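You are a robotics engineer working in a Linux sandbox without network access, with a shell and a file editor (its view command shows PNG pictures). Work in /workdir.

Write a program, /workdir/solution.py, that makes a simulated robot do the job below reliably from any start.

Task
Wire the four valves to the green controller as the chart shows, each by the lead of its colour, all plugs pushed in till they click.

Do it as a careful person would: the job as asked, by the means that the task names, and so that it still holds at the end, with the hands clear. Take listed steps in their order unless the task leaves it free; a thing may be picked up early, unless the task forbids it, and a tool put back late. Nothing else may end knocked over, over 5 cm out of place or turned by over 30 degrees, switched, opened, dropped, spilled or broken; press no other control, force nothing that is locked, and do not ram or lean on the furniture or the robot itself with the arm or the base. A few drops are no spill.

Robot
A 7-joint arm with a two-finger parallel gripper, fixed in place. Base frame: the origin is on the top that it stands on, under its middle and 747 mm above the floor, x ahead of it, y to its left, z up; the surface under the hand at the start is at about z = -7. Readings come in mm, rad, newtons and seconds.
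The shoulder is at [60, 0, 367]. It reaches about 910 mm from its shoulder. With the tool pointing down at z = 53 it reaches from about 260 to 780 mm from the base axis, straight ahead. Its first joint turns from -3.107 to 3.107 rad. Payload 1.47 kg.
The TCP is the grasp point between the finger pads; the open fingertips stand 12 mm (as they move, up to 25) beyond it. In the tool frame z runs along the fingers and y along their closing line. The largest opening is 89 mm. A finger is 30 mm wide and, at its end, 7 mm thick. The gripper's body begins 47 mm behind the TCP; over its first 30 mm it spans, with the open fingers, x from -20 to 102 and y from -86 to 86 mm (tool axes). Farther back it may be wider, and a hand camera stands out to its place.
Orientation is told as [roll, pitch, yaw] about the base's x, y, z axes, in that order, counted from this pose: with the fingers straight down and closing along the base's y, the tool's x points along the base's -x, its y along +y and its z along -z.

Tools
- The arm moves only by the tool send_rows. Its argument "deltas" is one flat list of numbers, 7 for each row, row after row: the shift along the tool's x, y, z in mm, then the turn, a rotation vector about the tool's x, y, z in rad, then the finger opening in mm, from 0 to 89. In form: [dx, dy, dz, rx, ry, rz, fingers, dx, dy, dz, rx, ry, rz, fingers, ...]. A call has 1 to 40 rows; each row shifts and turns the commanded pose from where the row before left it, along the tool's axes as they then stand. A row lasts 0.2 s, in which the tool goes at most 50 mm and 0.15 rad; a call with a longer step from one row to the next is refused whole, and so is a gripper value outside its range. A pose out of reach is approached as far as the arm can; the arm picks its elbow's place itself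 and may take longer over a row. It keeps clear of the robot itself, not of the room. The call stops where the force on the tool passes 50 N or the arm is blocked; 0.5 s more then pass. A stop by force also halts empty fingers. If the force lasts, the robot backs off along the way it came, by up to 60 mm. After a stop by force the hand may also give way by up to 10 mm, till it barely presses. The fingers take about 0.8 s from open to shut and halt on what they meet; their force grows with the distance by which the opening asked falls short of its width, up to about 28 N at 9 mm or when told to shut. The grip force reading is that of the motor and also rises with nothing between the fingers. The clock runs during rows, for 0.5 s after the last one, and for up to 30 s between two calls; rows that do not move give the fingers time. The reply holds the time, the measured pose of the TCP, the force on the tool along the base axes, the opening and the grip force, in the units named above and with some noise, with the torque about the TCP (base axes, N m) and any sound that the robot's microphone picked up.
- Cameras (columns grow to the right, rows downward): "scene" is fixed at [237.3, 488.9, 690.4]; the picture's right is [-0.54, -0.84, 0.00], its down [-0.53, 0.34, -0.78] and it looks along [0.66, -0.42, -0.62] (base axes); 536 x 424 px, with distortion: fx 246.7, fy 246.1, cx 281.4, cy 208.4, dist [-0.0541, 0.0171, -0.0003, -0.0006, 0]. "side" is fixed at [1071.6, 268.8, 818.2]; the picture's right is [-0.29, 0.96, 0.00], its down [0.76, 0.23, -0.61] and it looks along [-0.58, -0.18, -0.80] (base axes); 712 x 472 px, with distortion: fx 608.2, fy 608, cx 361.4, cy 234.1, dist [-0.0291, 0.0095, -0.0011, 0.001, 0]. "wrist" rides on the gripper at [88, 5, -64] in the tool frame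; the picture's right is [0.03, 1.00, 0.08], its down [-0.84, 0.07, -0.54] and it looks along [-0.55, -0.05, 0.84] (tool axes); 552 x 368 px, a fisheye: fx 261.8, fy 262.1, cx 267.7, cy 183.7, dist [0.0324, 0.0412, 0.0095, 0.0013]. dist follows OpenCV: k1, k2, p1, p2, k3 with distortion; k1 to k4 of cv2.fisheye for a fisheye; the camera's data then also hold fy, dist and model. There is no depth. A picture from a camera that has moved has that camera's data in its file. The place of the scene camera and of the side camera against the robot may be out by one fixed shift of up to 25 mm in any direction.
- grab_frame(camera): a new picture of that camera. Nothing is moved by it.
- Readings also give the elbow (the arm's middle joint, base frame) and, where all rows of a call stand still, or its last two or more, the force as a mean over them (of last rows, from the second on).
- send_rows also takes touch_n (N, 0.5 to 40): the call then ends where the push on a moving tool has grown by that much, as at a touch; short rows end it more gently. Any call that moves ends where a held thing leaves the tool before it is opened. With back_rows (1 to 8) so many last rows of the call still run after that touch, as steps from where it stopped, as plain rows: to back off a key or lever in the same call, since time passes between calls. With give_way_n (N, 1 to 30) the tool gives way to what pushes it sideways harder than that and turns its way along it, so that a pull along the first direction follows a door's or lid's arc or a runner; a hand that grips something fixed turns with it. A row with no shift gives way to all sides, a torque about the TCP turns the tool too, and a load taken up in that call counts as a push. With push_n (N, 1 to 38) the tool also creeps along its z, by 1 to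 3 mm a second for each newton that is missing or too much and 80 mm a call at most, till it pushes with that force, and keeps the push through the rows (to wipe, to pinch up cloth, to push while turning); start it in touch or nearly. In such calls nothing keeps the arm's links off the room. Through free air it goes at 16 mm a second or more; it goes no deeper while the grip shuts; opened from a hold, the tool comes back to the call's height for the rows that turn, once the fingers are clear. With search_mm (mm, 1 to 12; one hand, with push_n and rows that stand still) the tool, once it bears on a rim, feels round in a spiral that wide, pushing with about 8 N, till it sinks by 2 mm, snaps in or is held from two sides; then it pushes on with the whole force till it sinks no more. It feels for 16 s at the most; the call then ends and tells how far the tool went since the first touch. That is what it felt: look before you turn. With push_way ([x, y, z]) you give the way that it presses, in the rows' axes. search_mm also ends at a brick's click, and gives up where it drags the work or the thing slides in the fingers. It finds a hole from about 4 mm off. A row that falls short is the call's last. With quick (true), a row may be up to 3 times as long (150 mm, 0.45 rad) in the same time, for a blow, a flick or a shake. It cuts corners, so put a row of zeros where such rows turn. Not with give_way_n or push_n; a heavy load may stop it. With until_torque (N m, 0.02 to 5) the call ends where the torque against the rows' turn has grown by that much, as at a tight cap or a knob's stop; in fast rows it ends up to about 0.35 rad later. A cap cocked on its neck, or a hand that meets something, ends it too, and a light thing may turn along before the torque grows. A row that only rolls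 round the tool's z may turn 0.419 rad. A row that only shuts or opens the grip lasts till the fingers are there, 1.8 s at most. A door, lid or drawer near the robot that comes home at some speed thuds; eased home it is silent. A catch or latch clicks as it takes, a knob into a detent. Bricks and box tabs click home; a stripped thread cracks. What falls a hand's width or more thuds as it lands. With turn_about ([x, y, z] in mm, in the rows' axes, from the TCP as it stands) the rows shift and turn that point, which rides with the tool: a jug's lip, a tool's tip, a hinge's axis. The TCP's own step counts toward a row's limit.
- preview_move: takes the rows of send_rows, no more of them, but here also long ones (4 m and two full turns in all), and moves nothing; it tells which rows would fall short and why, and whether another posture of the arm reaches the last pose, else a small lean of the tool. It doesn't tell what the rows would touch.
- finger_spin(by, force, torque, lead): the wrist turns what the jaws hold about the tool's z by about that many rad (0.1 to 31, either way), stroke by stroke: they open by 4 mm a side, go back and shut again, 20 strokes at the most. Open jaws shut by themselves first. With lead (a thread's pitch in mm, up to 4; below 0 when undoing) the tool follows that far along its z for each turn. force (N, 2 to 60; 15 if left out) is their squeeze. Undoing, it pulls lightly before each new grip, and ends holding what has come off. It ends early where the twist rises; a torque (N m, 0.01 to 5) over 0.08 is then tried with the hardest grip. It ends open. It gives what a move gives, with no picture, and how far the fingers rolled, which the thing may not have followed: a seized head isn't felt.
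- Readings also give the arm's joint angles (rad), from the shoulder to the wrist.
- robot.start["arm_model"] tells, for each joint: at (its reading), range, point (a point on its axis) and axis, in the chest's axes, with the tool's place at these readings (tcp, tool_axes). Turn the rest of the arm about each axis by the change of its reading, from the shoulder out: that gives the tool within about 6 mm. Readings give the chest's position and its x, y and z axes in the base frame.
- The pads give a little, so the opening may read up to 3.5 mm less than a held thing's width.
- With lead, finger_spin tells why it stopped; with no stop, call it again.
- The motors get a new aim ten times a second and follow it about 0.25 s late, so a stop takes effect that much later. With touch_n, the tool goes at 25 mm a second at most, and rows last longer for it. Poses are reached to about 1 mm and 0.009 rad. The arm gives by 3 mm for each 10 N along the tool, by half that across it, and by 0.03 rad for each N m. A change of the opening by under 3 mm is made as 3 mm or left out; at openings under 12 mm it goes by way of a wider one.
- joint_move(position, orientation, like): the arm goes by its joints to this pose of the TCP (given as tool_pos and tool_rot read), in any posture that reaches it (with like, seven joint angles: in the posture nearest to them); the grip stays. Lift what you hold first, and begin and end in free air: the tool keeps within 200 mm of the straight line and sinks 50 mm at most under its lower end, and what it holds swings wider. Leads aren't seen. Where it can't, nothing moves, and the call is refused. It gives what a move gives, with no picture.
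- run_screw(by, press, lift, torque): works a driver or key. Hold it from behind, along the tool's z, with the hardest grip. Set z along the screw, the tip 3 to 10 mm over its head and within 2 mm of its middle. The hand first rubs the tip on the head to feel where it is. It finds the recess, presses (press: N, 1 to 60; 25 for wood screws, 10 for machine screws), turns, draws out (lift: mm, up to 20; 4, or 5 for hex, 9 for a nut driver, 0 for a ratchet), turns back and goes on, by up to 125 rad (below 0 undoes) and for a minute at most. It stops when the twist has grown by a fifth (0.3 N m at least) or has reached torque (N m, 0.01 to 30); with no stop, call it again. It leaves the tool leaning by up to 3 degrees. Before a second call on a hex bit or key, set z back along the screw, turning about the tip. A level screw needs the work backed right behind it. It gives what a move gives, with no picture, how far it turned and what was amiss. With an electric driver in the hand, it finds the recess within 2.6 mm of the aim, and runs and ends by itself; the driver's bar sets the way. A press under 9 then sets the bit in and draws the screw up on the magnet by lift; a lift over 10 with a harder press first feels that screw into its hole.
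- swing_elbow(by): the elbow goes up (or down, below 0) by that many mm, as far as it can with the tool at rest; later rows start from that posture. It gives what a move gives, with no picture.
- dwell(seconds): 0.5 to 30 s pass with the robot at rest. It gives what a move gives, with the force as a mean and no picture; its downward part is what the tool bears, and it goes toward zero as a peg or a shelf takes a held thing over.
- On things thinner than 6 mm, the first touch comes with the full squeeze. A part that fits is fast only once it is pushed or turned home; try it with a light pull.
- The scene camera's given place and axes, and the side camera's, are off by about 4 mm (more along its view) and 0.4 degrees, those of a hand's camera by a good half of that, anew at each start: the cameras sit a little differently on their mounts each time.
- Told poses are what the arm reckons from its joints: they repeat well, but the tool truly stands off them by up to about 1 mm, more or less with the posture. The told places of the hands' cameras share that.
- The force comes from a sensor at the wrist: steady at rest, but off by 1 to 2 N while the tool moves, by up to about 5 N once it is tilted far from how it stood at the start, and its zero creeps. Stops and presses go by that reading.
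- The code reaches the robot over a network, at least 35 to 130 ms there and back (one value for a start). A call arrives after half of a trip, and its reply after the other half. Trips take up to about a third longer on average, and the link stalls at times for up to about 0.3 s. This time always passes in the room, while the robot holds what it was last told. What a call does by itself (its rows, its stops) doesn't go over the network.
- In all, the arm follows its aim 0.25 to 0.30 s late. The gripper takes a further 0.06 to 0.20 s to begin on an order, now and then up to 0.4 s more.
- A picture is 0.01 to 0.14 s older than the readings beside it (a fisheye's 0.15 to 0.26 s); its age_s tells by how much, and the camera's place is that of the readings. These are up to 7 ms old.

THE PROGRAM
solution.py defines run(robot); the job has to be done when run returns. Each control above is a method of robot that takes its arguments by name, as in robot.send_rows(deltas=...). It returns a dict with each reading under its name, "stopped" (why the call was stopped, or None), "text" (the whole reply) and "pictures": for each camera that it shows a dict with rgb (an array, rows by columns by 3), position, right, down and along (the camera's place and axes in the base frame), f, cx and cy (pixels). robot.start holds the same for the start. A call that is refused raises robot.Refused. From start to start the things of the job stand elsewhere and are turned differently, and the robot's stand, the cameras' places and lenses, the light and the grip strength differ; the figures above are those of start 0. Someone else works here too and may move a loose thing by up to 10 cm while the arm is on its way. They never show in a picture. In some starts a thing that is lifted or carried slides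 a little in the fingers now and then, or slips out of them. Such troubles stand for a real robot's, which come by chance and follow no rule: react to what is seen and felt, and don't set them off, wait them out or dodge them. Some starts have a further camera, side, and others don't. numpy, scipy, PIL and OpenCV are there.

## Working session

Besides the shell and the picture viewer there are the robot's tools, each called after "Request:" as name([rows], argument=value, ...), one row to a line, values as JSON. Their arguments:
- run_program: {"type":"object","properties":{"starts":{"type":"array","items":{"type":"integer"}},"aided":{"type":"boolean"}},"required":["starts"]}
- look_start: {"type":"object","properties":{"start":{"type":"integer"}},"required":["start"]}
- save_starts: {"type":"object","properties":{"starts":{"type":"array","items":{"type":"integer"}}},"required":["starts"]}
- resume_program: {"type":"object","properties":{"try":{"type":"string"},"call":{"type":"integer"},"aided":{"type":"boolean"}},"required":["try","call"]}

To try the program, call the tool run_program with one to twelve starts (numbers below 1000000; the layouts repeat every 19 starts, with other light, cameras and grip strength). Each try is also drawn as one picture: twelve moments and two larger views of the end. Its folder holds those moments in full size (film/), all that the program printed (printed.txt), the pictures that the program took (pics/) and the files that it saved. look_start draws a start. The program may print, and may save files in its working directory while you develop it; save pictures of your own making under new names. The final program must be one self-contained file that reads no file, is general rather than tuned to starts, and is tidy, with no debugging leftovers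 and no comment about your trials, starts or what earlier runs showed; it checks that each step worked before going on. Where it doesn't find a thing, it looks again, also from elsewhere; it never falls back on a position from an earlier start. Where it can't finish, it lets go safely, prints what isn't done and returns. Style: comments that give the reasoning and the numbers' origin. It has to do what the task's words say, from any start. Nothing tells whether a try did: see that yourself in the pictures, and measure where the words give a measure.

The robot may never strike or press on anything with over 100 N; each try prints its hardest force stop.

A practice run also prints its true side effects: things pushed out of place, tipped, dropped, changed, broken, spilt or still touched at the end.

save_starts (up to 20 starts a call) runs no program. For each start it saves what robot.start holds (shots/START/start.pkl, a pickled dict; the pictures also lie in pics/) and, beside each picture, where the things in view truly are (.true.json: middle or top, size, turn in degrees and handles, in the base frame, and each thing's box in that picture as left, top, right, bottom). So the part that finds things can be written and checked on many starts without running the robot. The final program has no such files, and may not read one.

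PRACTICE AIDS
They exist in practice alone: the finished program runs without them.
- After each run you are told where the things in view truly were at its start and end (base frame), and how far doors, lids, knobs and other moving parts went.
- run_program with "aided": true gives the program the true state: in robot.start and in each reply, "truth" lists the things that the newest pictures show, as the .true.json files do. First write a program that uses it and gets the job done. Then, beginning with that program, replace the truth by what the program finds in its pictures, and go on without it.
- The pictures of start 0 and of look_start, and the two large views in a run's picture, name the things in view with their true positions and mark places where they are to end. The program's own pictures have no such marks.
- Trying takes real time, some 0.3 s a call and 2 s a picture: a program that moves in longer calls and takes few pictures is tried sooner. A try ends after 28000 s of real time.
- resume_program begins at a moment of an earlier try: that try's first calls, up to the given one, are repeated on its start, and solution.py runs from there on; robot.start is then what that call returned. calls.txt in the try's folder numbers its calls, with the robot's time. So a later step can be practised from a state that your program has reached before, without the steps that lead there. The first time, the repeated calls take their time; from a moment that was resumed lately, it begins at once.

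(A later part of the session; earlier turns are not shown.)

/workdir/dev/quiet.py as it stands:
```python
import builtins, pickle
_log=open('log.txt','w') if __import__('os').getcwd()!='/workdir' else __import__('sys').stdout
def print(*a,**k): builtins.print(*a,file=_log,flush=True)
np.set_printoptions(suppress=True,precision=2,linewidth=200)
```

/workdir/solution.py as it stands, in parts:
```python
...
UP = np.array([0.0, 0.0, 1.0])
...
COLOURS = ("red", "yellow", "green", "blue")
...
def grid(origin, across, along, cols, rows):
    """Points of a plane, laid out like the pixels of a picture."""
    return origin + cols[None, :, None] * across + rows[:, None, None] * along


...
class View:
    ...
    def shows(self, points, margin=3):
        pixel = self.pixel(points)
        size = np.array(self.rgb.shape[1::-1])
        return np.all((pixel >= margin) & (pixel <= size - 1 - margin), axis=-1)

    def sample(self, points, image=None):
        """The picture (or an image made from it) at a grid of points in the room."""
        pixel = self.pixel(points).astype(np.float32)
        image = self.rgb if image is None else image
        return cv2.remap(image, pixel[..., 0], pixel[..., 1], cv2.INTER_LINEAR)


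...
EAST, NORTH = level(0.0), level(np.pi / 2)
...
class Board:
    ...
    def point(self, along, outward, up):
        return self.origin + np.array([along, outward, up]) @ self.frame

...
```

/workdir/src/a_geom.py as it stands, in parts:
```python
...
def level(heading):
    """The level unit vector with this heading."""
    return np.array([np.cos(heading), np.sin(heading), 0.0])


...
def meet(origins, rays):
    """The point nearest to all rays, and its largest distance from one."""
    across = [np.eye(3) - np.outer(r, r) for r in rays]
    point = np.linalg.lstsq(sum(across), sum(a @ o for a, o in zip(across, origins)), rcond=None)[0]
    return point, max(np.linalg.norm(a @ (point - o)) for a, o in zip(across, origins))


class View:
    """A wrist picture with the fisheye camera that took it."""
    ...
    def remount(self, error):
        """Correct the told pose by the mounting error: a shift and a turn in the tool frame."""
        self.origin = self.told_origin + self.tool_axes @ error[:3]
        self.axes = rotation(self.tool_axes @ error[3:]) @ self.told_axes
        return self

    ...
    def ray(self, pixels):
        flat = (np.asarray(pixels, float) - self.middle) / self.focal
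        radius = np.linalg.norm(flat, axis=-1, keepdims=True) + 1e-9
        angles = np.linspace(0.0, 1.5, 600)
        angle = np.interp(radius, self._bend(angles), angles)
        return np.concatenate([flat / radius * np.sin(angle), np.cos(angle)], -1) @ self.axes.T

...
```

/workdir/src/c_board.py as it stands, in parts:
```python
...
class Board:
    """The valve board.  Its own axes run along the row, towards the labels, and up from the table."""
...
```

Request:
run_program(starts=[0,7,8,9,10,11,12,13,14,16,17,18], aided=true)

```text
start 0: the program ran to its end; ended at 39 s after 28 calls; force stops 0; side effects: none; picture: runs/006_start0/film.png
truly, at the start (base frame, mm): red lead middle [576.0, -49.0, -3.0]; red plug middle [839.0, -35.0, 0.0], turned -64.0 degrees; red plug middle [308.0, 5.0, 0.0], turned 86.0 degrees; blue lead middle [423.0, -77.0, -5.0]; blue plug middle [701.0, -108.0, 0.0], turned -100.0 degrees; blue plug middle [161.0, -98.0, 0.0], turned 141.0 degrees; yellow lead middle [440.0, 25.0, -5.0]; yellow plug middle [659.0, 73.0, 0.0], turned -41.0 degrees; yellow plug middle [188.0, 8.0, 0.0], turned 117.0 degrees; green lead middle [566.0, -89.0, -4.0]; green plug middle [842.0, -60.0, 0.0], turned -26.0 degrees; green plug middle [293.0, -112.0, 0.0], turned -104.0 degrees; wiring chart middle [587.0, -279.0, 125.0], turned -179.0 degrees
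truly, at the end (base frame, mm): red lead middle [576.0, -49.0, -3.0]; red plug middle [839.0, -35.0, 0.0], turned -64.0 degrees; red plug middle [308.0, 5.0, 0.0], turned 86.0 degrees; blue lead middle [423.0, -77.0, -5.0]; blue plug middle [701.0, -108.0, 0.0], turned -100.0 degrees; blue plug middle [161.0, -98.0, 0.0], turned 141.0 degrees; yellow lead middle [440.0, 25.0, -5.0]; yellow plug middle [659.0, 73.0, 0.0], turned -41.0 degrees; yellow plug middle [188.0, 8.0, 0.0], turned 117.0 degrees; green lead middle [566.0, -89.0, -4.0]; green plug middle [842.0, -60.0, 0.0], turned -26.0 degrees; green plug middle [293.0, -112.0, 0.0], turned -104.0 degrees; wiring chart middle [587.0, -279.0, 125.0], turned -179.0 degrees

start 7: the program ran to its end; ended at 36 s after 28 calls; force stops 0; side effects: none; picture: runs/006_start7/film.png
truly, at the start (base frame, mm): red lead middle [576.0, 48.0, 0.0]; red plug middle [848.0, 84.0, 4.0], turned 97.0 degrees; red plug middle [303.0, 11.0, 4.0], turned -89.0 degrees; blue lead middle [534.0, -94.0, 0.0]; blue plug middle [794.0, -8.0, 4.0], turned 128.0 degrees; blue plug middle [264.0, -113.0, 4.0], turned 80.0 degrees; yellow lead middle [443.0, 48.0, 2.0]; yellow plug middle [705.0, 100.0, 5.0], turned -93.0 degrees; yellow plug middle [202.0, -34.0, 4.0], turned -109.0 degrees; green lead middle [490.0, -31.0, 0.0]; green plug middle [737.0, 59.0, 4.0], turned 132.0 degrees; green plug middle [222.0, -55.0, 5.0], turned -80.0 degrees
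truly, at the end (base frame, mm): red lead middle [576.0, 48.0, 0.0]; red plug middle [848.0, 84.0, 4.0], turned 97.0 degrees; red plug middle [303.0, 11.0, 4.0], turned -89.0 degrees; blue lead middle [534.0, -94.0, 0.0]; blue plug middle [794.0, -8.0, 4.0], turned 128.0 degrees; blue plug middle [264.0, -113.0, 4.0], turned 80.0 degrees; yellow lead middle [443.0, 48.0, 2.0]; yellow plug middle [705.0, 100.0, 5.0], turned -93.0 degrees; yellow plug middle [202.0, -34.0, 4.0], turned -109.0 degrees; green lead middle [490.0, -31.0, 0.0]; green plug middle [737.0, 59.0, 4.0], turned 132.0 degrees; green plug middle [222.0, -55.0, 5.0], turned -80.0 degrees; wiring chart middle [406.0, -272.0, 125.0], turned -177.0 degrees

start 8: the program ran to its end; ended at 40 s after 28 calls; force stops 0; side effects: none; picture: runs/006_start8/film.png
truly, at the start (base frame, mm): red lead middle [487.0, -60.0, 2.0]; red plug middle [756.0, -57.0, 6.0], turned 112.0 degrees; red plug middle [214.0, -27.0, 6.0], turned 89.0 degrees; blue lead middle [599.0, -113.0, 1.0]; blue plug middle [847.0, -85.0, 6.0], turned 140.0 degrees; blue plug middle [333.0, -94.0, 6.0], turned -92.0 degrees; yellow lead middle [436.0, -5.0, 1.0]; yellow plug middle [712.0, -1.0, 6.0], turned -91.0 degrees; yellow plug middle [164.0, 15.0, 6.0], turned 91.0 degrees; green lead middle [595.0, -41.0, 3.0]; green plug middle [875.0, -6.0, 6.0], turned 97.0 degrees; green plug middle [315.0, -60.0, 6.0], turned 109.0 degrees; wiring chart middle [425.0, -327.0, 128.0], turned 169.0 degrees
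truly, at the end (base frame, mm): red lead middle [487.0, -60.0, 2.0]; red plug middle [756.0, -57.0, 6.0], turned 112.0 degrees; red plug middle [214.0, -27.0, 6.0], turned 89.0 degrees; blue lead middle [599.0, -113.0, 1.0]; blue plug middle [847.0, -85.0, 6.0], turned 140.0 degrees; blue plug middle [333.0, -94.0, 6.0], turned -92.0 degrees; yellow lead middle [436.0, -5.0, 1.0]; yellow plug middle [712.0, -1.0, 6.0], turned -91.0 degrees; yellow plug middle [164.0, 15.0, 6.0], turned 91.0 degrees; green lead middle [595.0, -41.0, 3.0]; green plug middle [875.0, -6.0, 6.0], turned 97.0 degrees; green plug middle [315.0, -60.0, 6.0], turned 109.0 degrees; wiring chart middle [425.0, -327.0, 128.0], turned 169.0 degrees

start 9: the program ran to its end; ended at 38 s after 28 calls; force stops 0; side effects: none; picture: runs/006_start9/film.png
truly, at the start (base frame, mm): red lead middle [444.0, 37.0, -6.0]; red plug middle [696.0, 98.0, -2.0], turned -98.0 degrees; red plug middle [187.0, -8.0, -2.0], turned -94.0 degrees; blue lead middle [450.0, -56.0, -6.0]; blue plug middle [720.0, 18.0, -2.0], turned -65.0 degrees; blue plug middle [190.0, -151.0, -2.0], turned -84.0 degrees; yellow lead middle [563.0, 108.0, -6.0]; yellow plug middle [835.0, 146.0, -2.0], turned -77.0 degrees; yellow plug middle [292.0, 63.0, -2.0], turned -77.0 degrees; green lead middle [527.0, 18.0, -6.0]; green plug middle [800.0, 88.0, -2.0], turned -74.0 degrees; green plug middle [252.0, -47.0, -2.0], turned -75.0 degrees; wiring chart middle [523.0, -180.0, 124.0], turned -177.0 degrees
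truly, at the end (base frame, mm): red lead middle [444.0, 37.0, -6.0]; red plug middle [696.0, 98.0, -2.0], turned -98.0 degrees; red plug middle [187.0, -8.0, -2.0], turned -94.0 degrees; blue lead middle [450.0, -56.0, -6.0]; blue plug middle [720.0, 18.0, -2.0], turned -65.0 degrees; blue plug middle [190.0, -151.0, -2.0], turned -84.0 degrees; yellow lead middle [563.0, 108.0, -6.0]; yellow plug middle [835.0, 146.0, -2.0], turned -77.0 degrees; yellow plug middle [292.0, 63.0, -2.0], turned -77.0 degrees; green lead middle [527.0, 18.0, -6.0]; green plug middle [800.0, 88.0, -2.0], turned -74.0 degrees; green plug middle [252.0, -47.0, -2.0], turned -75.0 degrees; wiring chart middle [523.0, -180.0, 124.0], turned -177.0 degrees

start 10: the program ran to its end; ended at 40 s after 28 calls; force stops 0; side effects: none; picture: runs/006_start10/film.png
truly, at the start (base frame, mm): red lead middle [423.0, -52.0, -3.0]; red plug middle [692.0, -99.0, 0.0], turned 179.0 degrees; red plug middle [153.0, -5.0, 0.0], turned 78.0 degrees; blue lead middle [453.0, -169.0, -5.0]; blue plug middle [724.0, -242.0, 0.0], turned 91.0 degrees; blue plug middle [223.0, -27.0, 0.0], turned 17.0 degrees; yellow lead middle [523.0, -56.0, -4.0]; yellow plug middle [785.0, -108.0, 0.0], turned -89.0 degrees; yellow plug middle [263.0, -17.0, 0.0], turned 103.0 degrees; green lead middle [581.0, -78.0, -4.0]; green plug middle [861.0, -55.0, 0.0], turned 95.0 degrees; green plug middle [301.0, -95.0, 0.0], turned 86.0 degrees; wiring chart middle [469.0, -327.0, 125.0], turned 171.0 degrees
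truly, at the end (base frame, mm): red lead middle [423.0, -52.0, -3.0]; red plug middle [692.0, -99.0, 0.0], turned 179.0 degrees; red plug middle [153.0, -5.0, 0.0], turned 78.0 degrees; blue lead middle [453.0, -169.0, -5.0]; blue plug middle [724.0, -242.0, 0.0], turned 91.0 degrees; blue plug middle [223.0, -27.0, 0.0], turned 17.0 degrees; yellow lead middle [523.0, -56.0, -4.0]; yellow plug middle [785.0, -108.0, 0.0], turned -89.0 degrees; yellow plug middle [263.0, -17.0, 0.0], turned 103.0 degrees; green lead middle [581.0, -78.0, -4.0]; green plug middle [861.0, -55.0, 0.0], turned 95.0 degrees; green plug middle [301.0, -95.0, 0.0], turned 86.0 degrees; wiring chart middle [469.0, -327.0, 125.0], turned 171.0 degrees

start 11: the program ran to its end; ended at 41 s after 28 calls; force stops 0; side effects: none; picture: runs/006_start11/film.png
truly, at the start (base frame, mm): red lead middle [596.0, -78.0, 0.0]; red plug middle [870.0, -88.0, 4.0], turned -81.0 degrees; red plug middle [321.0, -65.0, 4.0], turned -84.0 degrees; blue lead middle [561.0, -194.0, 0.0]; blue plug middle [831.0, -226.0, 4.0], turned -123.0 degrees; blue plug middle [299.0, -154.0, 4.0], turned -143.0 degrees; yellow lead middle [530.0, -51.0, 0.0]; yellow plug middle [800.0, -58.0, 4.0], turned 95.0 degrees; yellow plug middle [263.0, -11.0, 4.0], turned -117.0 degrees; green lead middle [547.0, -87.0, 1.0]; green plug middle [811.0, -151.0, 4.0], turned 110.0 degrees; green plug middle [287.0, 20.0, 4.0], turned -104.0 degrees; wiring chart middle [515.0, -323.0, 121.0], turned -175.0 degrees
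truly, at the end (base frame, mm): red lead middle [596.0, -78.0, 0.0]; red plug middle [870.0, -88.0, 4.0], turned -81.0 degrees; red plug middle [321.0, -65.0, 4.0], turned -84.0 degrees; blue lead middle [561.0, -194.0, 0.0]; blue plug middle [831.0, -226.0, 4.0], turned -123.0 degrees; blue plug middle [299.0, -154.0, 4.0], turned -143.0 degrees; yellow lead middle [530.0, -51.0, 0.0]; yellow plug middle [800.0, -58.0, 4.0], turned 95.0 degrees; yellow plug middle [263.0, -11.0, 4.0], turned -117.0 degrees; green lead middle [547.0, -87.0, 1.0]; green plug middle [811.0, -151.0, 4.0], turned 110.0 degrees; green plug middle [287.0, 20.0, 4.0], turned -104.0 degrees; wiring chart middle [515.0, -323.0, 121.0], turned -175.0 degrees

start 12: the program ran to its end; ended at 37 s after 28 calls; force stops 0; side effects: none; picture: runs/006_start12/film.png
truly, at the start (base frame, mm): red lead middle [437.0, 52.0, -1.0]; red plug middle [709.0, 44.0, 3.0], turned 74.0 degrees; red plug middle [207.0, -44.0, 3.0], turned -18.0 degrees; blue lead middle [579.0, -5.0, -1.0]; blue plug middle [860.0, 33.0, 3.0], turned -79.0 degrees; blue plug middle [298.0, -52.0, 3.0], turned 100.0 degrees; yellow lead middle [561.0, 67.0, -2.0]; yellow plug middle [837.0, 89.0, 3.0], turned 94.0 degrees; yellow plug middle [287.0, 37.0, 3.0], turned -83.0 degrees; green lead middle [518.0, 4.0, -1.0]; green plug middle [787.0, -38.0, 3.0], turned -121.0 degrees; green plug middle [240.0, -36.0, 3.0], turned 98.0 degrees; wiring chart middle [464.0, -203.0, 119.0], turned -164.0 degrees
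truly, at the end (base frame, mm): red lead middle [437.0, 52.0, -1.0]; red plug middle [709.0, 44.0, 3.0], turned 74.0 degrees; red plug middle [207.0, -44.0, 3.0], turned -18.0 degrees; blue lead middle [579.0, -5.0, -1.0]; blue plug middle [860.0, 33.0, 3.0], turned -79.0 degrees; blue plug middle [298.0, -52.0, 3.0], turned 100.0 degrees; yellow lead middle [561.0, 67.0, -2.0]; yellow plug middle [837.0, 89.0, 3.0], turned 94.0 degrees; yellow plug middle [287.0, 37.0, 3.0], turned -83.0 degrees; green lead middle [518.0, 4.0, -1.0]; green plug middle [787.0, -38.0, 3.0], turned -121.0 degrees; green plug middle [240.0, -36.0, 3.0], turned 98.0 degrees; wiring chart middle [464.0, -203.0, 119.0], turned -164.0 degrees

start 13: the program ran to its end; ended at 36 s after 28 calls; force stops 0; side effects: none; picture: runs/006_start13/film.png
truly, at the start (base frame, mm): red lead middle [440.0, -64.0, 4.0]; red plug middle [667.0, -57.0, 7.0], turned 150.0 degrees; red plug middle [207.0, -39.0, 7.0], turned -110.0 degrees; blue lead middle [496.0, -82.0, 3.0]; blue plug middle [769.0, -146.0, 7.0], turned -112.0 degrees; blue plug middle [232.0, -98.0, 7.0], turned -145.0 degrees; yellow lead middle [570.0, -3.0, 3.0]; yellow plug middle [841.0, 11.0, 7.0], turned -86.0 degrees; yellow plug middle [301.0, -41.0, 7.0], turned -161.0 degrees; green lead middle [521.0, -19.0, 3.0]; green plug middle [797.0, -67.0, 7.0], turned 74.0 degrees; green plug middle [253.0, -25.0, 7.0], turned -84.0 degrees; wiring chart middle [449.0, -272.0, 136.0], turned 174.0 degrees
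truly, at the end (base frame, mm): red lead middle [440.0, -64.0, 4.0]; red plug middle [667.0, -57.0, 7.0], turned 150.0 degrees; red plug middle [207.0, -39.0, 7.0], turned -110.0 degrees; blue lead middle [496.0, -82.0, 3.0]; blue plug middle [769.0, -146.0, 7.0], turned -112.0 degrees; blue plug middle [232.0, -98.0, 7.0], turned -145.0 degrees; yellow lead middle [570.0, -3.0, 3.0]; yellow plug middle [841.0, 11.0, 7.0], turned -86.0 degrees; yellow plug middle [301.0, -41.0, 7.0], turned -161.0 degrees; green lead middle [521.0, -19.0, 3.0]; green plug middle [797.0, -67.0, 7.0], turned 74.0 degrees; green plug middle [253.0, -25.0, 7.0], turned -84.0 degrees; wiring chart middle [449.0, -272.0, 136.0], turned 174.0 degrees

start 14: the program ran to its end; ended at 41 s after 28 calls; force stops 0; side effects: none; picture: runs/006_start14/film.png
truly, at the start (base frame, mm): red lead middle [603.0, -20.0, -2.0]; red plug middle [849.0, -57.0, 2.0], turned 114.0 degrees; red plug middle [336.0, 11.0, 2.0], turned 82.0 degrees; blue lead middle [523.0, -140.0, -3.0]; blue plug middle [803.0, -122.0, 2.0], turned -94.0 degrees; blue plug middle [280.0, -235.0, 2.0], turned 151.0 degrees; yellow lead middle [488.0, -17.0, -2.0]; yellow plug middle [760.0, -13.0, 2.0], turned 114.0 degrees; yellow plug middle [224.0, -6.0, 2.0], turned -117.0 degrees; green lead middle [481.0, -72.0, 0.0]; green plug middle [735.0, -184.0, 2.0], turned 147.0 degrees; green plug middle [210.0, -71.0, 2.0], turned -144.0 degrees; wiring chart middle [600.0, -333.0, 118.0], turned -169.0 degrees
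truly, at the end (base frame, mm): red lead middle [603.0, -20.0, -2.0]; red plug middle [849.0, -57.0, 2.0], turned 114.0 degrees; red plug middle [336.0, 11.0, 2.0], turned 82.0 degrees; blue lead middle [523.0, -140.0, -3.0]; blue plug middle [803.0, -122.0, 2.0], turned -94.0 degrees; blue plug middle [280.0, -235.0, 2.0], turned 151.0 degrees; yellow lead middle [488.0, -17.0, -2.0]; yellow plug middle [760.0, -13.0, 2.0], turned 114.0 degrees; yellow plug middle [224.0, -6.0, 2.0], turned -117.0 degrees; green lead middle [481.0, -72.0, 0.0]; green plug middle [735.0, -184.0, 2.0], turned 147.0 degrees; green plug middle [210.0, -71.0, 2.0], turned -144.0 degrees; wiring chart middle [600.0, -333.0, 118.0], turned -169.0 degrees

start 16: the program ran to its end; ended at 40 s after 28 calls; force stops 0; side effects: none; picture: runs/006_start16/film.png
truly, at the start (base frame, mm): red lead middle [568.0, 3.0, -6.0]; red plug middle [832.0, -40.0, -2.0], turned -113.0 degrees; red plug middle [308.0, 43.0, -2.0], turned 151.0 degrees; blue lead middle [581.0, -176.0, -7.0]; blue plug middle [834.0, -87.0, -2.0], turned -66.0 degrees; blue plug middle [318.0, -127.0, -2.0], turned -117.0 degrees; yellow lead middle [423.0, 19.0, -7.0]; yellow plug middle [694.0, 49.0, -2.0], turned -81.0 degrees; yellow plug middle [163.0, 59.0, -2.0], turned 84.0 degrees; green lead middle [477.0, -50.0, -7.0]; green plug middle [746.0, -83.0, -2.0], turned -111.0 degrees; green plug middle [202.0, -47.0, -2.0], turned -106.0 degrees; wiring chart middle [496.0, -314.0, 116.0], turned -178.0 degrees
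truly, at the end (base frame, mm): red lead middle [568.0, 3.0, -6.0]; red plug middle [832.0, -40.0, -2.0], turned -113.0 degrees; red plug middle [308.0, 43.0, -2.0], turned 151.0 degrees; blue lead middle [581.0, -176.0, -7.0]; blue plug middle [834.0, -87.0, -2.0], turned -66.0 degrees; blue plug middle [318.0, -127.0, -2.0], turned -117.0 degrees; yellow lead middle [423.0, 19.0, -7.0]; yellow plug middle [694.0, 49.0, -2.0], turned -81.0 degrees; yellow plug middle [163.0, 59.0, -2.0], turned 84.0 degrees; green lead middle [477.0, -50.0, -7.0]; green plug middle [746.0, -83.0, -2.0], turned -111.0 degrees; green plug middle [202.0, -47.0, -2.0], turned -106.0 degrees; wiring chart middle [496.0, -314.0, 116.0], turned -178.0 degrees

start 17: the program ran to its end; ended at 37 s after 28 calls; force stops 0; side effects: none; picture: runs/006_start17/film.png
truly, at the start (base frame, mm): red lead middle [558.0, -59.0, -2.0]; red plug middle [829.0, -27.0, 1.0], turned 96.0 degrees; red plug middle [301.0, -92.0, 1.0], turned -85.0 degrees; blue lead middle [453.0, -120.0, -4.0]; blue plug middle [694.0, -213.0, 1.0], turned -141.0 degrees; blue plug middle [191.0, -77.0, 1.0], turned -129.0 degrees; yellow lead middle [538.0, -78.0, -1.0]; yellow plug middle [804.0, -133.0, 1.0], turned 88.0 degrees; yellow plug middle [276.0, 2.0, 1.0], turned -104.0 degrees; green lead middle [472.0, -74.0, -3.0]; green plug middle [749.0, -140.0, 1.0], turned 75.0 degrees; green plug middle [196.0, -6.0, 1.0], turned -90.0 degrees; wiring chart middle [426.0, -303.0, 118.0], turned -176.0 degrees
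truly, at the end (base frame, mm): red lead middle [558.0, -59.0, -2.0]; red plug middle [829.0, -27.0, 1.0], turned 96.0 degrees; red plug middle [301.0, -92.0, 1.0], turned -85.0 degrees; blue lead middle [453.0, -120.0, -4.0]; blue plug middle [694.0, -213.0, 1.0], turned -141.0 degrees; blue plug middle [191.0, -77.0, 1.0], turned -129.0 degrees; yellow lead middle [538.0, -78.0, -1.0]; yellow plug middle [804.0, -133.0, 1.0], turned 88.0 degrees; yellow plug middle [276.0, 2.0, 1.0], turned -104.0 degrees; green lead middle [472.0, -74.0, -3.0]; green plug middle [749.0, -140.0, 1.0], turned 75.0 degrees; green plug middle [196.0, -6.0, 1.0], turned -90.0 degrees; wiring chart middle [426.0, -303.0, 118.0], turned -176.0 degrees

start 18: the program ran to its end; ended at 42 s after 28 calls; force stops 0; side effects: none; picture: runs/006_start18/film.png
truly, at the start (base frame, mm): red lead middle [591.0, 68.0, -3.0]; red plug middle [852.0, 140.0, 1.0], turned 101.0 degrees; red plug middle [334.0, 56.0, 1.0], turned 80.0 degrees; blue lead middle [554.0, 14.0, -3.0]; blue plug middle [818.0, 115.0, 1.0], turned 115.0 degrees; blue plug middle [291.0, -54.0, 1.0], turned -118.0 degrees; yellow lead middle [439.0, 8.0, -3.0]; yellow plug middle [698.0, 31.0, 1.0], turned 131.0 degrees; yellow plug middle [208.0, -47.0, 1.0], turned 159.0 degrees; green lead middle [456.0, -121.0, -3.0]; green plug middle [711.0, -47.0, 1.0], turned -117.0 degrees; green plug middle [216.0, -123.0, 1.0], turned -146.0 degrees; wiring chart middle [582.0, -273.0, 124.0], turned -179.0 degrees
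truly, at the end (base frame, mm): red lead middle [591.0, 68.0, -3.0]; red plug middle [852.0, 140.0, 1.0], turned 101.0 degrees; red plug middle [334.0, 56.0, 1.0], turned 80.0 degrees; blue lead middle [554.0, 14.0, -3.0]; blue plug middle [818.0, 115.0, 1.0], turned 115.0 degrees; blue plug middle [291.0, -54.0, 1.0], turned -118.0 degrees; yellow lead middle [439.0, 8.0, -3.0]; yellow plug middle [698.0, 31.0, 1.0], turned 131.0 degrees; yellow plug middle [208.0, -47.0, 1.0], turned 159.0 degrees; green lead middle [456.0, -121.0, -3.0]; green plug middle [711.0, -47.0, 1.0], turned -117.0 degrees; green plug middle [216.0, -123.0, 1.0], turned -146.0 degrees; wiring chart middle [582.0, -273.0, 124.0], turned -179.0 degrees
```

```bash
cd /workdir; cat > dev/data.py <<'E'
import glob,pickle,sys,re
exec(''.join(open(f).read() for f in sorted(glob.glob('/workdir/src/*.py'))))
np.set_printoptions(suppress=True,precision=2,linewidth=200)
def load():
    D={}
    for f in glob.glob('/workdir/runs/00[56]_start*/data.pkl'):
        d=pickle.load(open(f,'rb')); i=int(re.search(r'start(\d+)',f).group(1))
        if 'S' not in d: print('no board',i); continue
        d['V']={n:View(x['P'],x['R']).remount(d['e']) for n,x in d.items() if isinstance(x,dict) and 'P' in x}
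        d['B']=Board(d['S']); D[i]=d
    return dict(sorted(D.items()))
def mont(ims,cols,out='/tmp/m.png'):
    h=max(i.shape[0] for i in ims); w=max(i.shape[1] for i in ims)
    ims=[np.pad(np.clip(i if i.ndim==3 else np.dstack([i]*3),0,255).astype(np.uint8),((0,h-i.shape[0]+2),(0,w-i.shape[1]+2),(0,0))) for i in ims]
    while len(ims)%cols: ims.append(np.zeros_like(ims[0]))
    cv2.imwrite(out,np.vstack([np.hstack(ims[i:i+cols]) for i in range(0,len(ims),cols)])[:,:,::-1])
E
cd dev; python - <<'E'
from data import *
D=load(); ims=[]
for i,d in D.items():
    B=d['B']; print(i,B.origin,round(B.scale,3),round(np.degrees(B.heading)),d['e'][:3],d['e'][3:]*1000,B.sockets[[0,7],:2].ravel())
for i in (2,7,9,13):
    for n in ('s0','s2','c0','c1'): ims.append(cv2.resize(D[i]['V'][n].rgb,None,fx=.8,fy=.8,interpolation=cv2.INTER_AREA))
mont(ims,4)
E
```

```text
0 [485.68 160.11  -7.25] 0.999 93 [-3.58 -0.08  3.4 ] [ 2.13  1.42 -0.75] [255.68 141.71 716.18 169.41]
1 [483.73 182.26  -2.39] 1.02 96 [-2.7  -0.16  1.26] [-0.59 -0.32  0.29] [249.9  152.19 718.41 202.8 ]
2 [509.05 104.23  -3.59] 1.047 86 [0.53 0.34 2.49] [ -1.3  -10.33  -1.11] [267.81 118.38 749.92  80.6 ]
3 [465.22 177.57  -5.32] 0.999 96 [-0.88  1.95  0.9 ] [-3.28  1.71 -3.24] [235.91 149.15 694.95 196.97]
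4 [502.82 126.75  -7.06] 1.077 87 [-6.15  0.89  1.19] [ 2.82 -2.25  0.85] [253.82 133.97 750.7  109.5 ]
5 [504.3  113.13  -0.35] 1.014 88 [-0.84 -2.29  2.05] [-1.65  0.48 -0.14] [269.94 117.41 738.1   99.65]
6 [520.24  92.37  -2.73] 1.009 83 [ 4.72  2.01 -4.21] [-1.78 -2.45  0.4 ] [288.01 115.14 751.08  60.23]
7 [464.52 183.41  -1.57] 1.009 96 [ 0.34 -0.32 -3.51] [ 0.24  2.66 -2.88] [233.3  153.54 696.61 203.98]
8 [495.57 127.22  -0.97] 1.046 86 [-1.25 -1.1  -0.9 ] [-0.2  -1.06 -0.41] [254.34 137.77 736.42 107.05]
9 [485.71 198.68  -8.76] 1.002 97 [-1.32  2.21  3.41] [2.65 0.64 0.72] [256.56 167.17 716.4  221.08]
10 [492.76  87.24  -6.88] 1.008 84 [ 0.75 -1.96 -3.83] [ 0.95 -0.26  0.36] [260.77 107.87 723.55  57.49]
11 [510.99 103.39  -2.33] 1.004 84 [-1.83 -1.22 -1.42] [-0.95  0.69 -1.3 ] [279.88 121.88 741.23  75.72]
12 [488.93 200.34  -4.53] 1.061 95 [0.35 0.74 1.31] [ 3.63  2.89 -2.8 ] [244.95 174.58 733.6  216.08]
13 [519.15 122.7   -0.62] 1.052 88 [-3.28  1.88  1.14] [-0.58  1.57 -4.75] [276.17 125.01 762.21 110.61]
14 [504.71 107.95  -4.72] 1.078 87 [-3.15  1.09 -1.11] [-1.8  -2.37  1.85] [255.58 114.05 753.17  91.85]
16 [501.21 158.31  -8.84] 1.08 91 [-2.66  1.36  3.98] [-4.23  0.91  2.83] [251.62 150.11 750.57 156.31]
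17 [520.5  103.24  -6.65] 1.063 84 [-0.84 -1.02  0.2 ] [-2.4  -2.24  1.36] [275.83 121.95 764.6   74.49]
18 [479.12 186.93  -5.97] 1.061 96 [ 1.38 -1.39 -0.26] [ 4.36 -2.6   4.57] [235.72 156.7  723.38 207.46]
```

View /tmp/m.png

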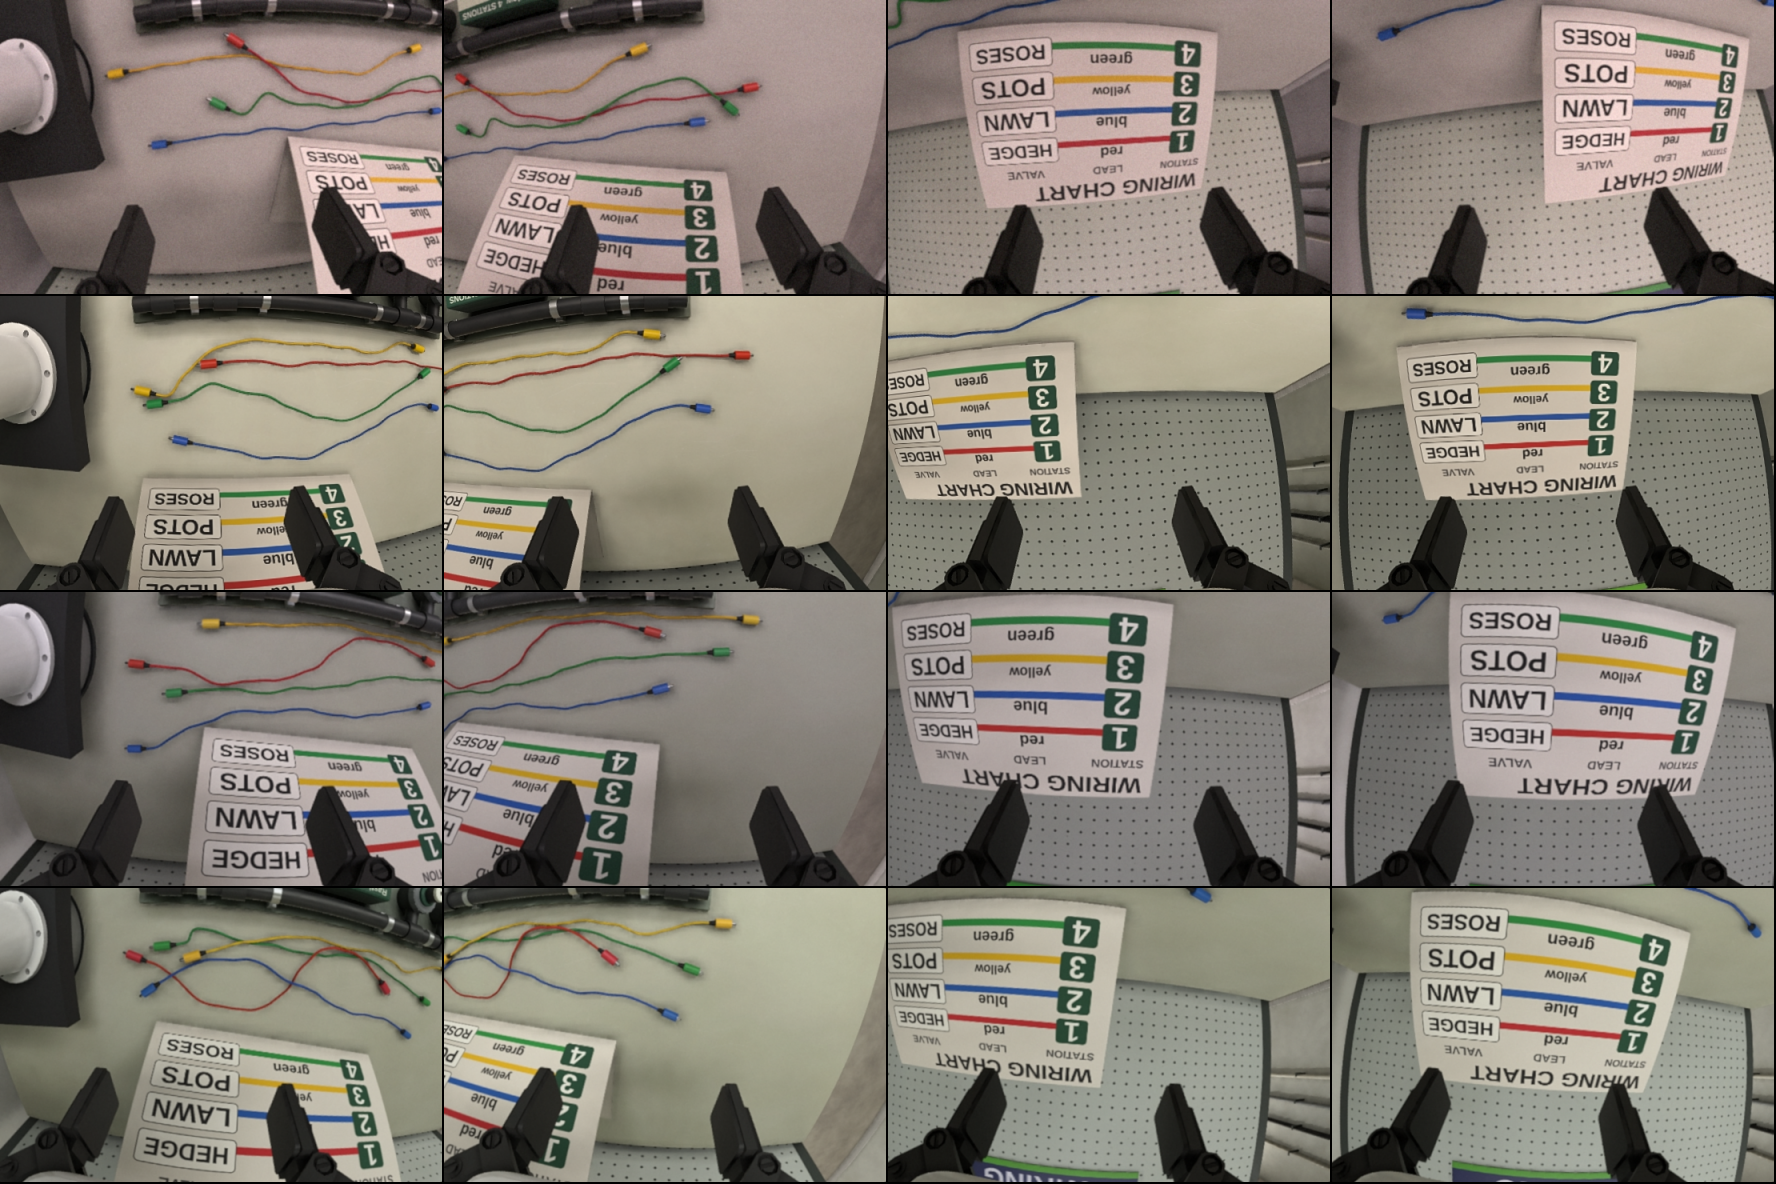

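```bash
cd /workdir
cd dev; python - <<'E'
from data import *
D=load(); ims=[]
def wb(rgb):
    g=rgb.mean(2); m=g>np.percentile(g,50); return np.median(rgb[m],0)
st={c:[] for c in COLOURS+('ctl','ring')}
def hsv(v,X):
    c=v.sample(np.array(X,float)[None,None],cv2.blur(v.rgb,(3,3)))/wb(v.rgb); h=cv2.cvtColor(c,cv2.COLOR_RGB2HSV)[0,0]; h[0]=(h[0]+30)%360-30; return h
for i,d in D.items():
    for n in ('s0','s1','s2'):
        v=d['V'][n]
        for t in d[n]['truth']:
            if 'plug' in t['name'] and v.shows(np.array(t['centre'],float),60): st[t['name'].split()[0]].append(hsv(v,t['centre']))
    v=d['V']['b1']; st['ctl'].append(hsv(v,d['B'].point(0,-14,58)))
    v=d['V']['b0']; st['ring'].append(hsv(v,d['S'][6]+[14,0,-22]))
for c,a in st.items(): print(c,np.percentile(a,[0,5,50,95,100],axis=0).T.round(2).tolist())
for i in (0,14):
    d=D[i];B=d['B'];s=B.scale
    for n,z in (('b0',8),('b1',58),('b0',30)):
        im=d['V'][n].sample(grid(B.point(0,0,z*s),-B.along*s,B.outward*s,np.arange(-300,100.,.7),np.arange(-110,90.,.7)))
        for w in range(-100,90,20): cv2.line(im,(0,int((w+110)/.7)),(12+20*(w==0),int((w+110)/.7)),(255,0,0))
        for u in range(-300,100,20): cv2.line(im,(int((u+300)/.7),0),(int((u+300)/.7),10+10*(u%100==0)),(255,0,0))
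        ims.append(im)
for i,n,z in ((0,'s0',100),(0,'first',100),(10,'first',100)):
    im=D[i]['V'][n].sample(grid(UP*z,NORTH,EAST,np.arange(-250,320.),np.arange(-50,236.)))*2
    for u in range(-250,320,50): cv2.line(im,(u+250,0),(u+250,10+20*(u==0)),(255,0,0))
    for u in range(-50,236,50): cv2.line(im,(0,u+50),(10+20*(u==0),u+50),(255,0,0))
    ims.append(im)
mont(ims,3)
E
```

```text
red [[-9.8, -7.95, 1.98, 5.75, 5.9], [0.57, 0.59, 0.67, 0.78, 0.83], [0.85, 0.88, 1.0, 1.21, 1.23]]
yellow [[42.03, 42.91, 47.48, 49.76, 50.14], [0.62, 0.67, 0.75, 0.83, 0.9], [0.93, 0.96, 1.15, 1.33, 1.36]]
green [[126.3, 128.66, 139.76, 145.14, 145.41], [0.45, 0.48, 0.56, 0.63, 0.66], [0.63, 0.66, 0.78, 0.89, 0.92]]
blue [[216.96, 217.92, 223.24, 225.72, 226.79], [0.56, 0.59, 0.66, 0.73, 0.76], [0.7, 0.82, 1.0, 1.18, 1.27]]
ctl [[90.35, 91.68, 114.96, 141.52, 142.47], [0.02, 0.03, 0.05, 0.09, 0.11], [0.94, 0.99, 1.14, 1.29, 1.3]]
ring [[126.58, 132.7, 152.94, 169.84, 171.48], [0.26, 0.27, 0.31, 0.36, 0.39], [0.32, 0.34, 0.41, 0.5, 0.51]]
```

View /tmp/m.png

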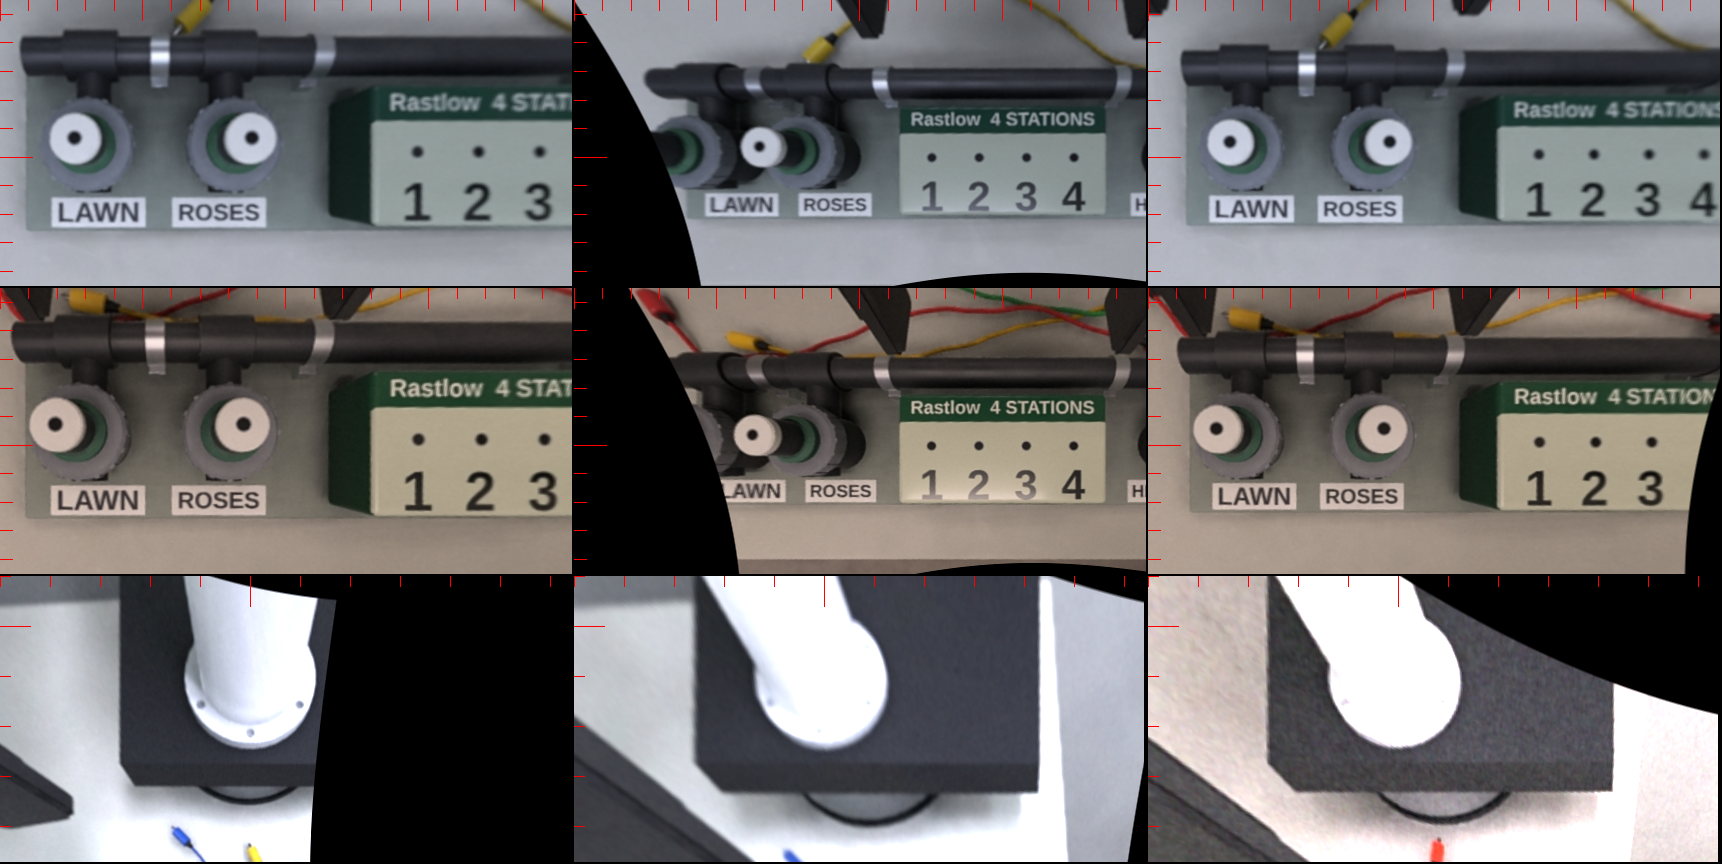

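```bash
cd /workdir; cat > src/d_colour.py <<'E'
# ----------------------------------------------------------------- colours

# Hue in degrees of each lead once the picture's cast is taken out, and how far it may stray.
HUES = {"red": (0, 22), "yellow": (47, 18), "green": (138, 35), "blue": (222, 25)}


def balanced(rgb):
    """The picture with the table's grey as (1, 1, 1): the table fills most of its brighter half."""
    grey = rgb.mean(2)
    return rgb / np.median(rgb[grey >= np.median(grey)], axis=0).astype(np.float32)


def colour_strengths(view):
    """For each lead colour, the chroma of the pixels that have its hue, else 0."""
    hue, saturation, value = cv2.split(cv2.cvtColor(cv2.GaussianBlur(balanced(view.rgb), (0, 0), 0.6),
                                                    cv2.COLOR_RGB2HSV))
    chroma = saturation * value
    return {colour: chroma * (np.abs((hue - middle + 180) % 360 - 180) < spread) * (saturation > 0.2)
            for colour, (middle, spread) in HUES.items()}


def blobs(mask, least):
    """The pixels (column, row) of each connected part of a mask that has at least so many."""
    count, labels, stats, _ = cv2.connectedComponentsWithStats(mask.astype(np.uint8))
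    return [np.argwhere(labels == i)[:, ::-1] for i in range(1, count) if stats[i, cv2.CC_STAT_AREA] >= least]


E
cd dev; python - <<'E'
from data import *
D=load(); ims=[]
for i in (2,9,3,16,11):
    d=D[i]; E={}
    for n in ('c0','c1'):
        v=d['V'][n]
        for c,s in colour_strengths(v).items():
            bs=[b for b in blobs(s>.27,150) if 20<b[:,1].mean()<230 and np.ptp(b[:,0])<200]
            b=max(bs,key=len); l=b[b[:,0]<=b[:,0].min()+2].mean(0); r=b[b[:,0]>=b[:,0].max()-2].mean(0)
            E.setdefault(c,[]).append((v.origin,v.ray(l),v.ray(r)))
    t=[t for t in d['c0']['truth'] if 'chart' in t['name']][0]; s=t['size'][0]/400; y=np.radians(t['yaw']+180)
    F=np.array([level(y),level(y+np.pi/2),UP]); o=np.array([*t['centre'][:2],d['B'].origin[2]])
    print(i,s)
    for c,e in E.items():
        print(c,[((meet([x[0] for x in e],[x[k] for x in e])[0]-o)@F.T/s).round(1) for k in (1,2)])
for i in (2,7,13,17):
    for n in ('s1','c0'):
        v=D[i]['V'][n]; S=colour_strengths(v); im=v.rgb*.4
        for c,col in zip(COLOURS,[(255,0,0),(255,255,0),(0,255,0),(0,100,255)]): im[S[c]>.13]=np.array(col)*.6;im[S[c]>.27]=col
        ims.append(cv2.resize(im,None,fx=.8,fy=.8,interpolation=cv2.INTER_AREA))
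mont(ims,4)
E
```

```text
2 0.995
red [array([-64.8,  -0.5, 159.6]), array([118.4,  -5. , 158.2])]
yellow [array([-65.4,  46.6,  74.6]), array([119.6,  43. ,  72.4])]
green [array([-63.3,  72. ,  32.9]), array([117.2,  68.5,  30.2])]
blue [array([-63.8,  23. , 117.1]), array([118.6,  20.2, 115.7])]
9 1.0475
red [array([-61.7,   2.9, 159.4]), array([119. ,   1.9, 159.3])]
yellow [array([-61.8,  52.5,  75.9]), array([119.8,  51.4,  75.3])]
green [array([-60.4,  75.7,  33.1]), array([119.9,  75.6,  33.4])]
blue [array([-62.1,  27.3, 117.5]), array([119.8,  27.6, 117.6])]
3 1.0125
red [array([-60.1,   5.4, 159.2]), array([119.6,   1. , 158.5])]
yellow [array([-60.5,  52.9,  75.1]), array([120.3,  51.8,  74.6])]
green [array([-58.1,  75.6,  32.1]), array([119.9,  75.8,  32.7])]
blue [array([-60. ,  27.3, 116.8]), array([119.4,  29. , 117.1])]
16 0.9925
red [array([-61.2,   2.6, 158.5]), array([118.6,   5.3, 158.9])]
yellow [array([-61.9,  51.8,  74.3]), array([120.4,  52.7,  74.6])]
green [array([-59.1,  74.4,  31.2]), array([118.8,  78.1,  33.4])]
blue [array([-60.9,  26.5, 116.1]), array([119.7,  28.4, 116.8])]
11 0.975
red [array([-62.4,   0.8, 159.1]), array([118.4,   2. , 159.2])]
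yellow [array([-62.5,  51. ,  75. ]), array([118.9,  50.1,  74.9])]
green [array([-61. ,  74.4,  32.3]), array([119. ,  75.5,  33.2])]
blue [array([-62.1,  27.2, 117.3]), array([119.5,  26.4, 117.2])]
```

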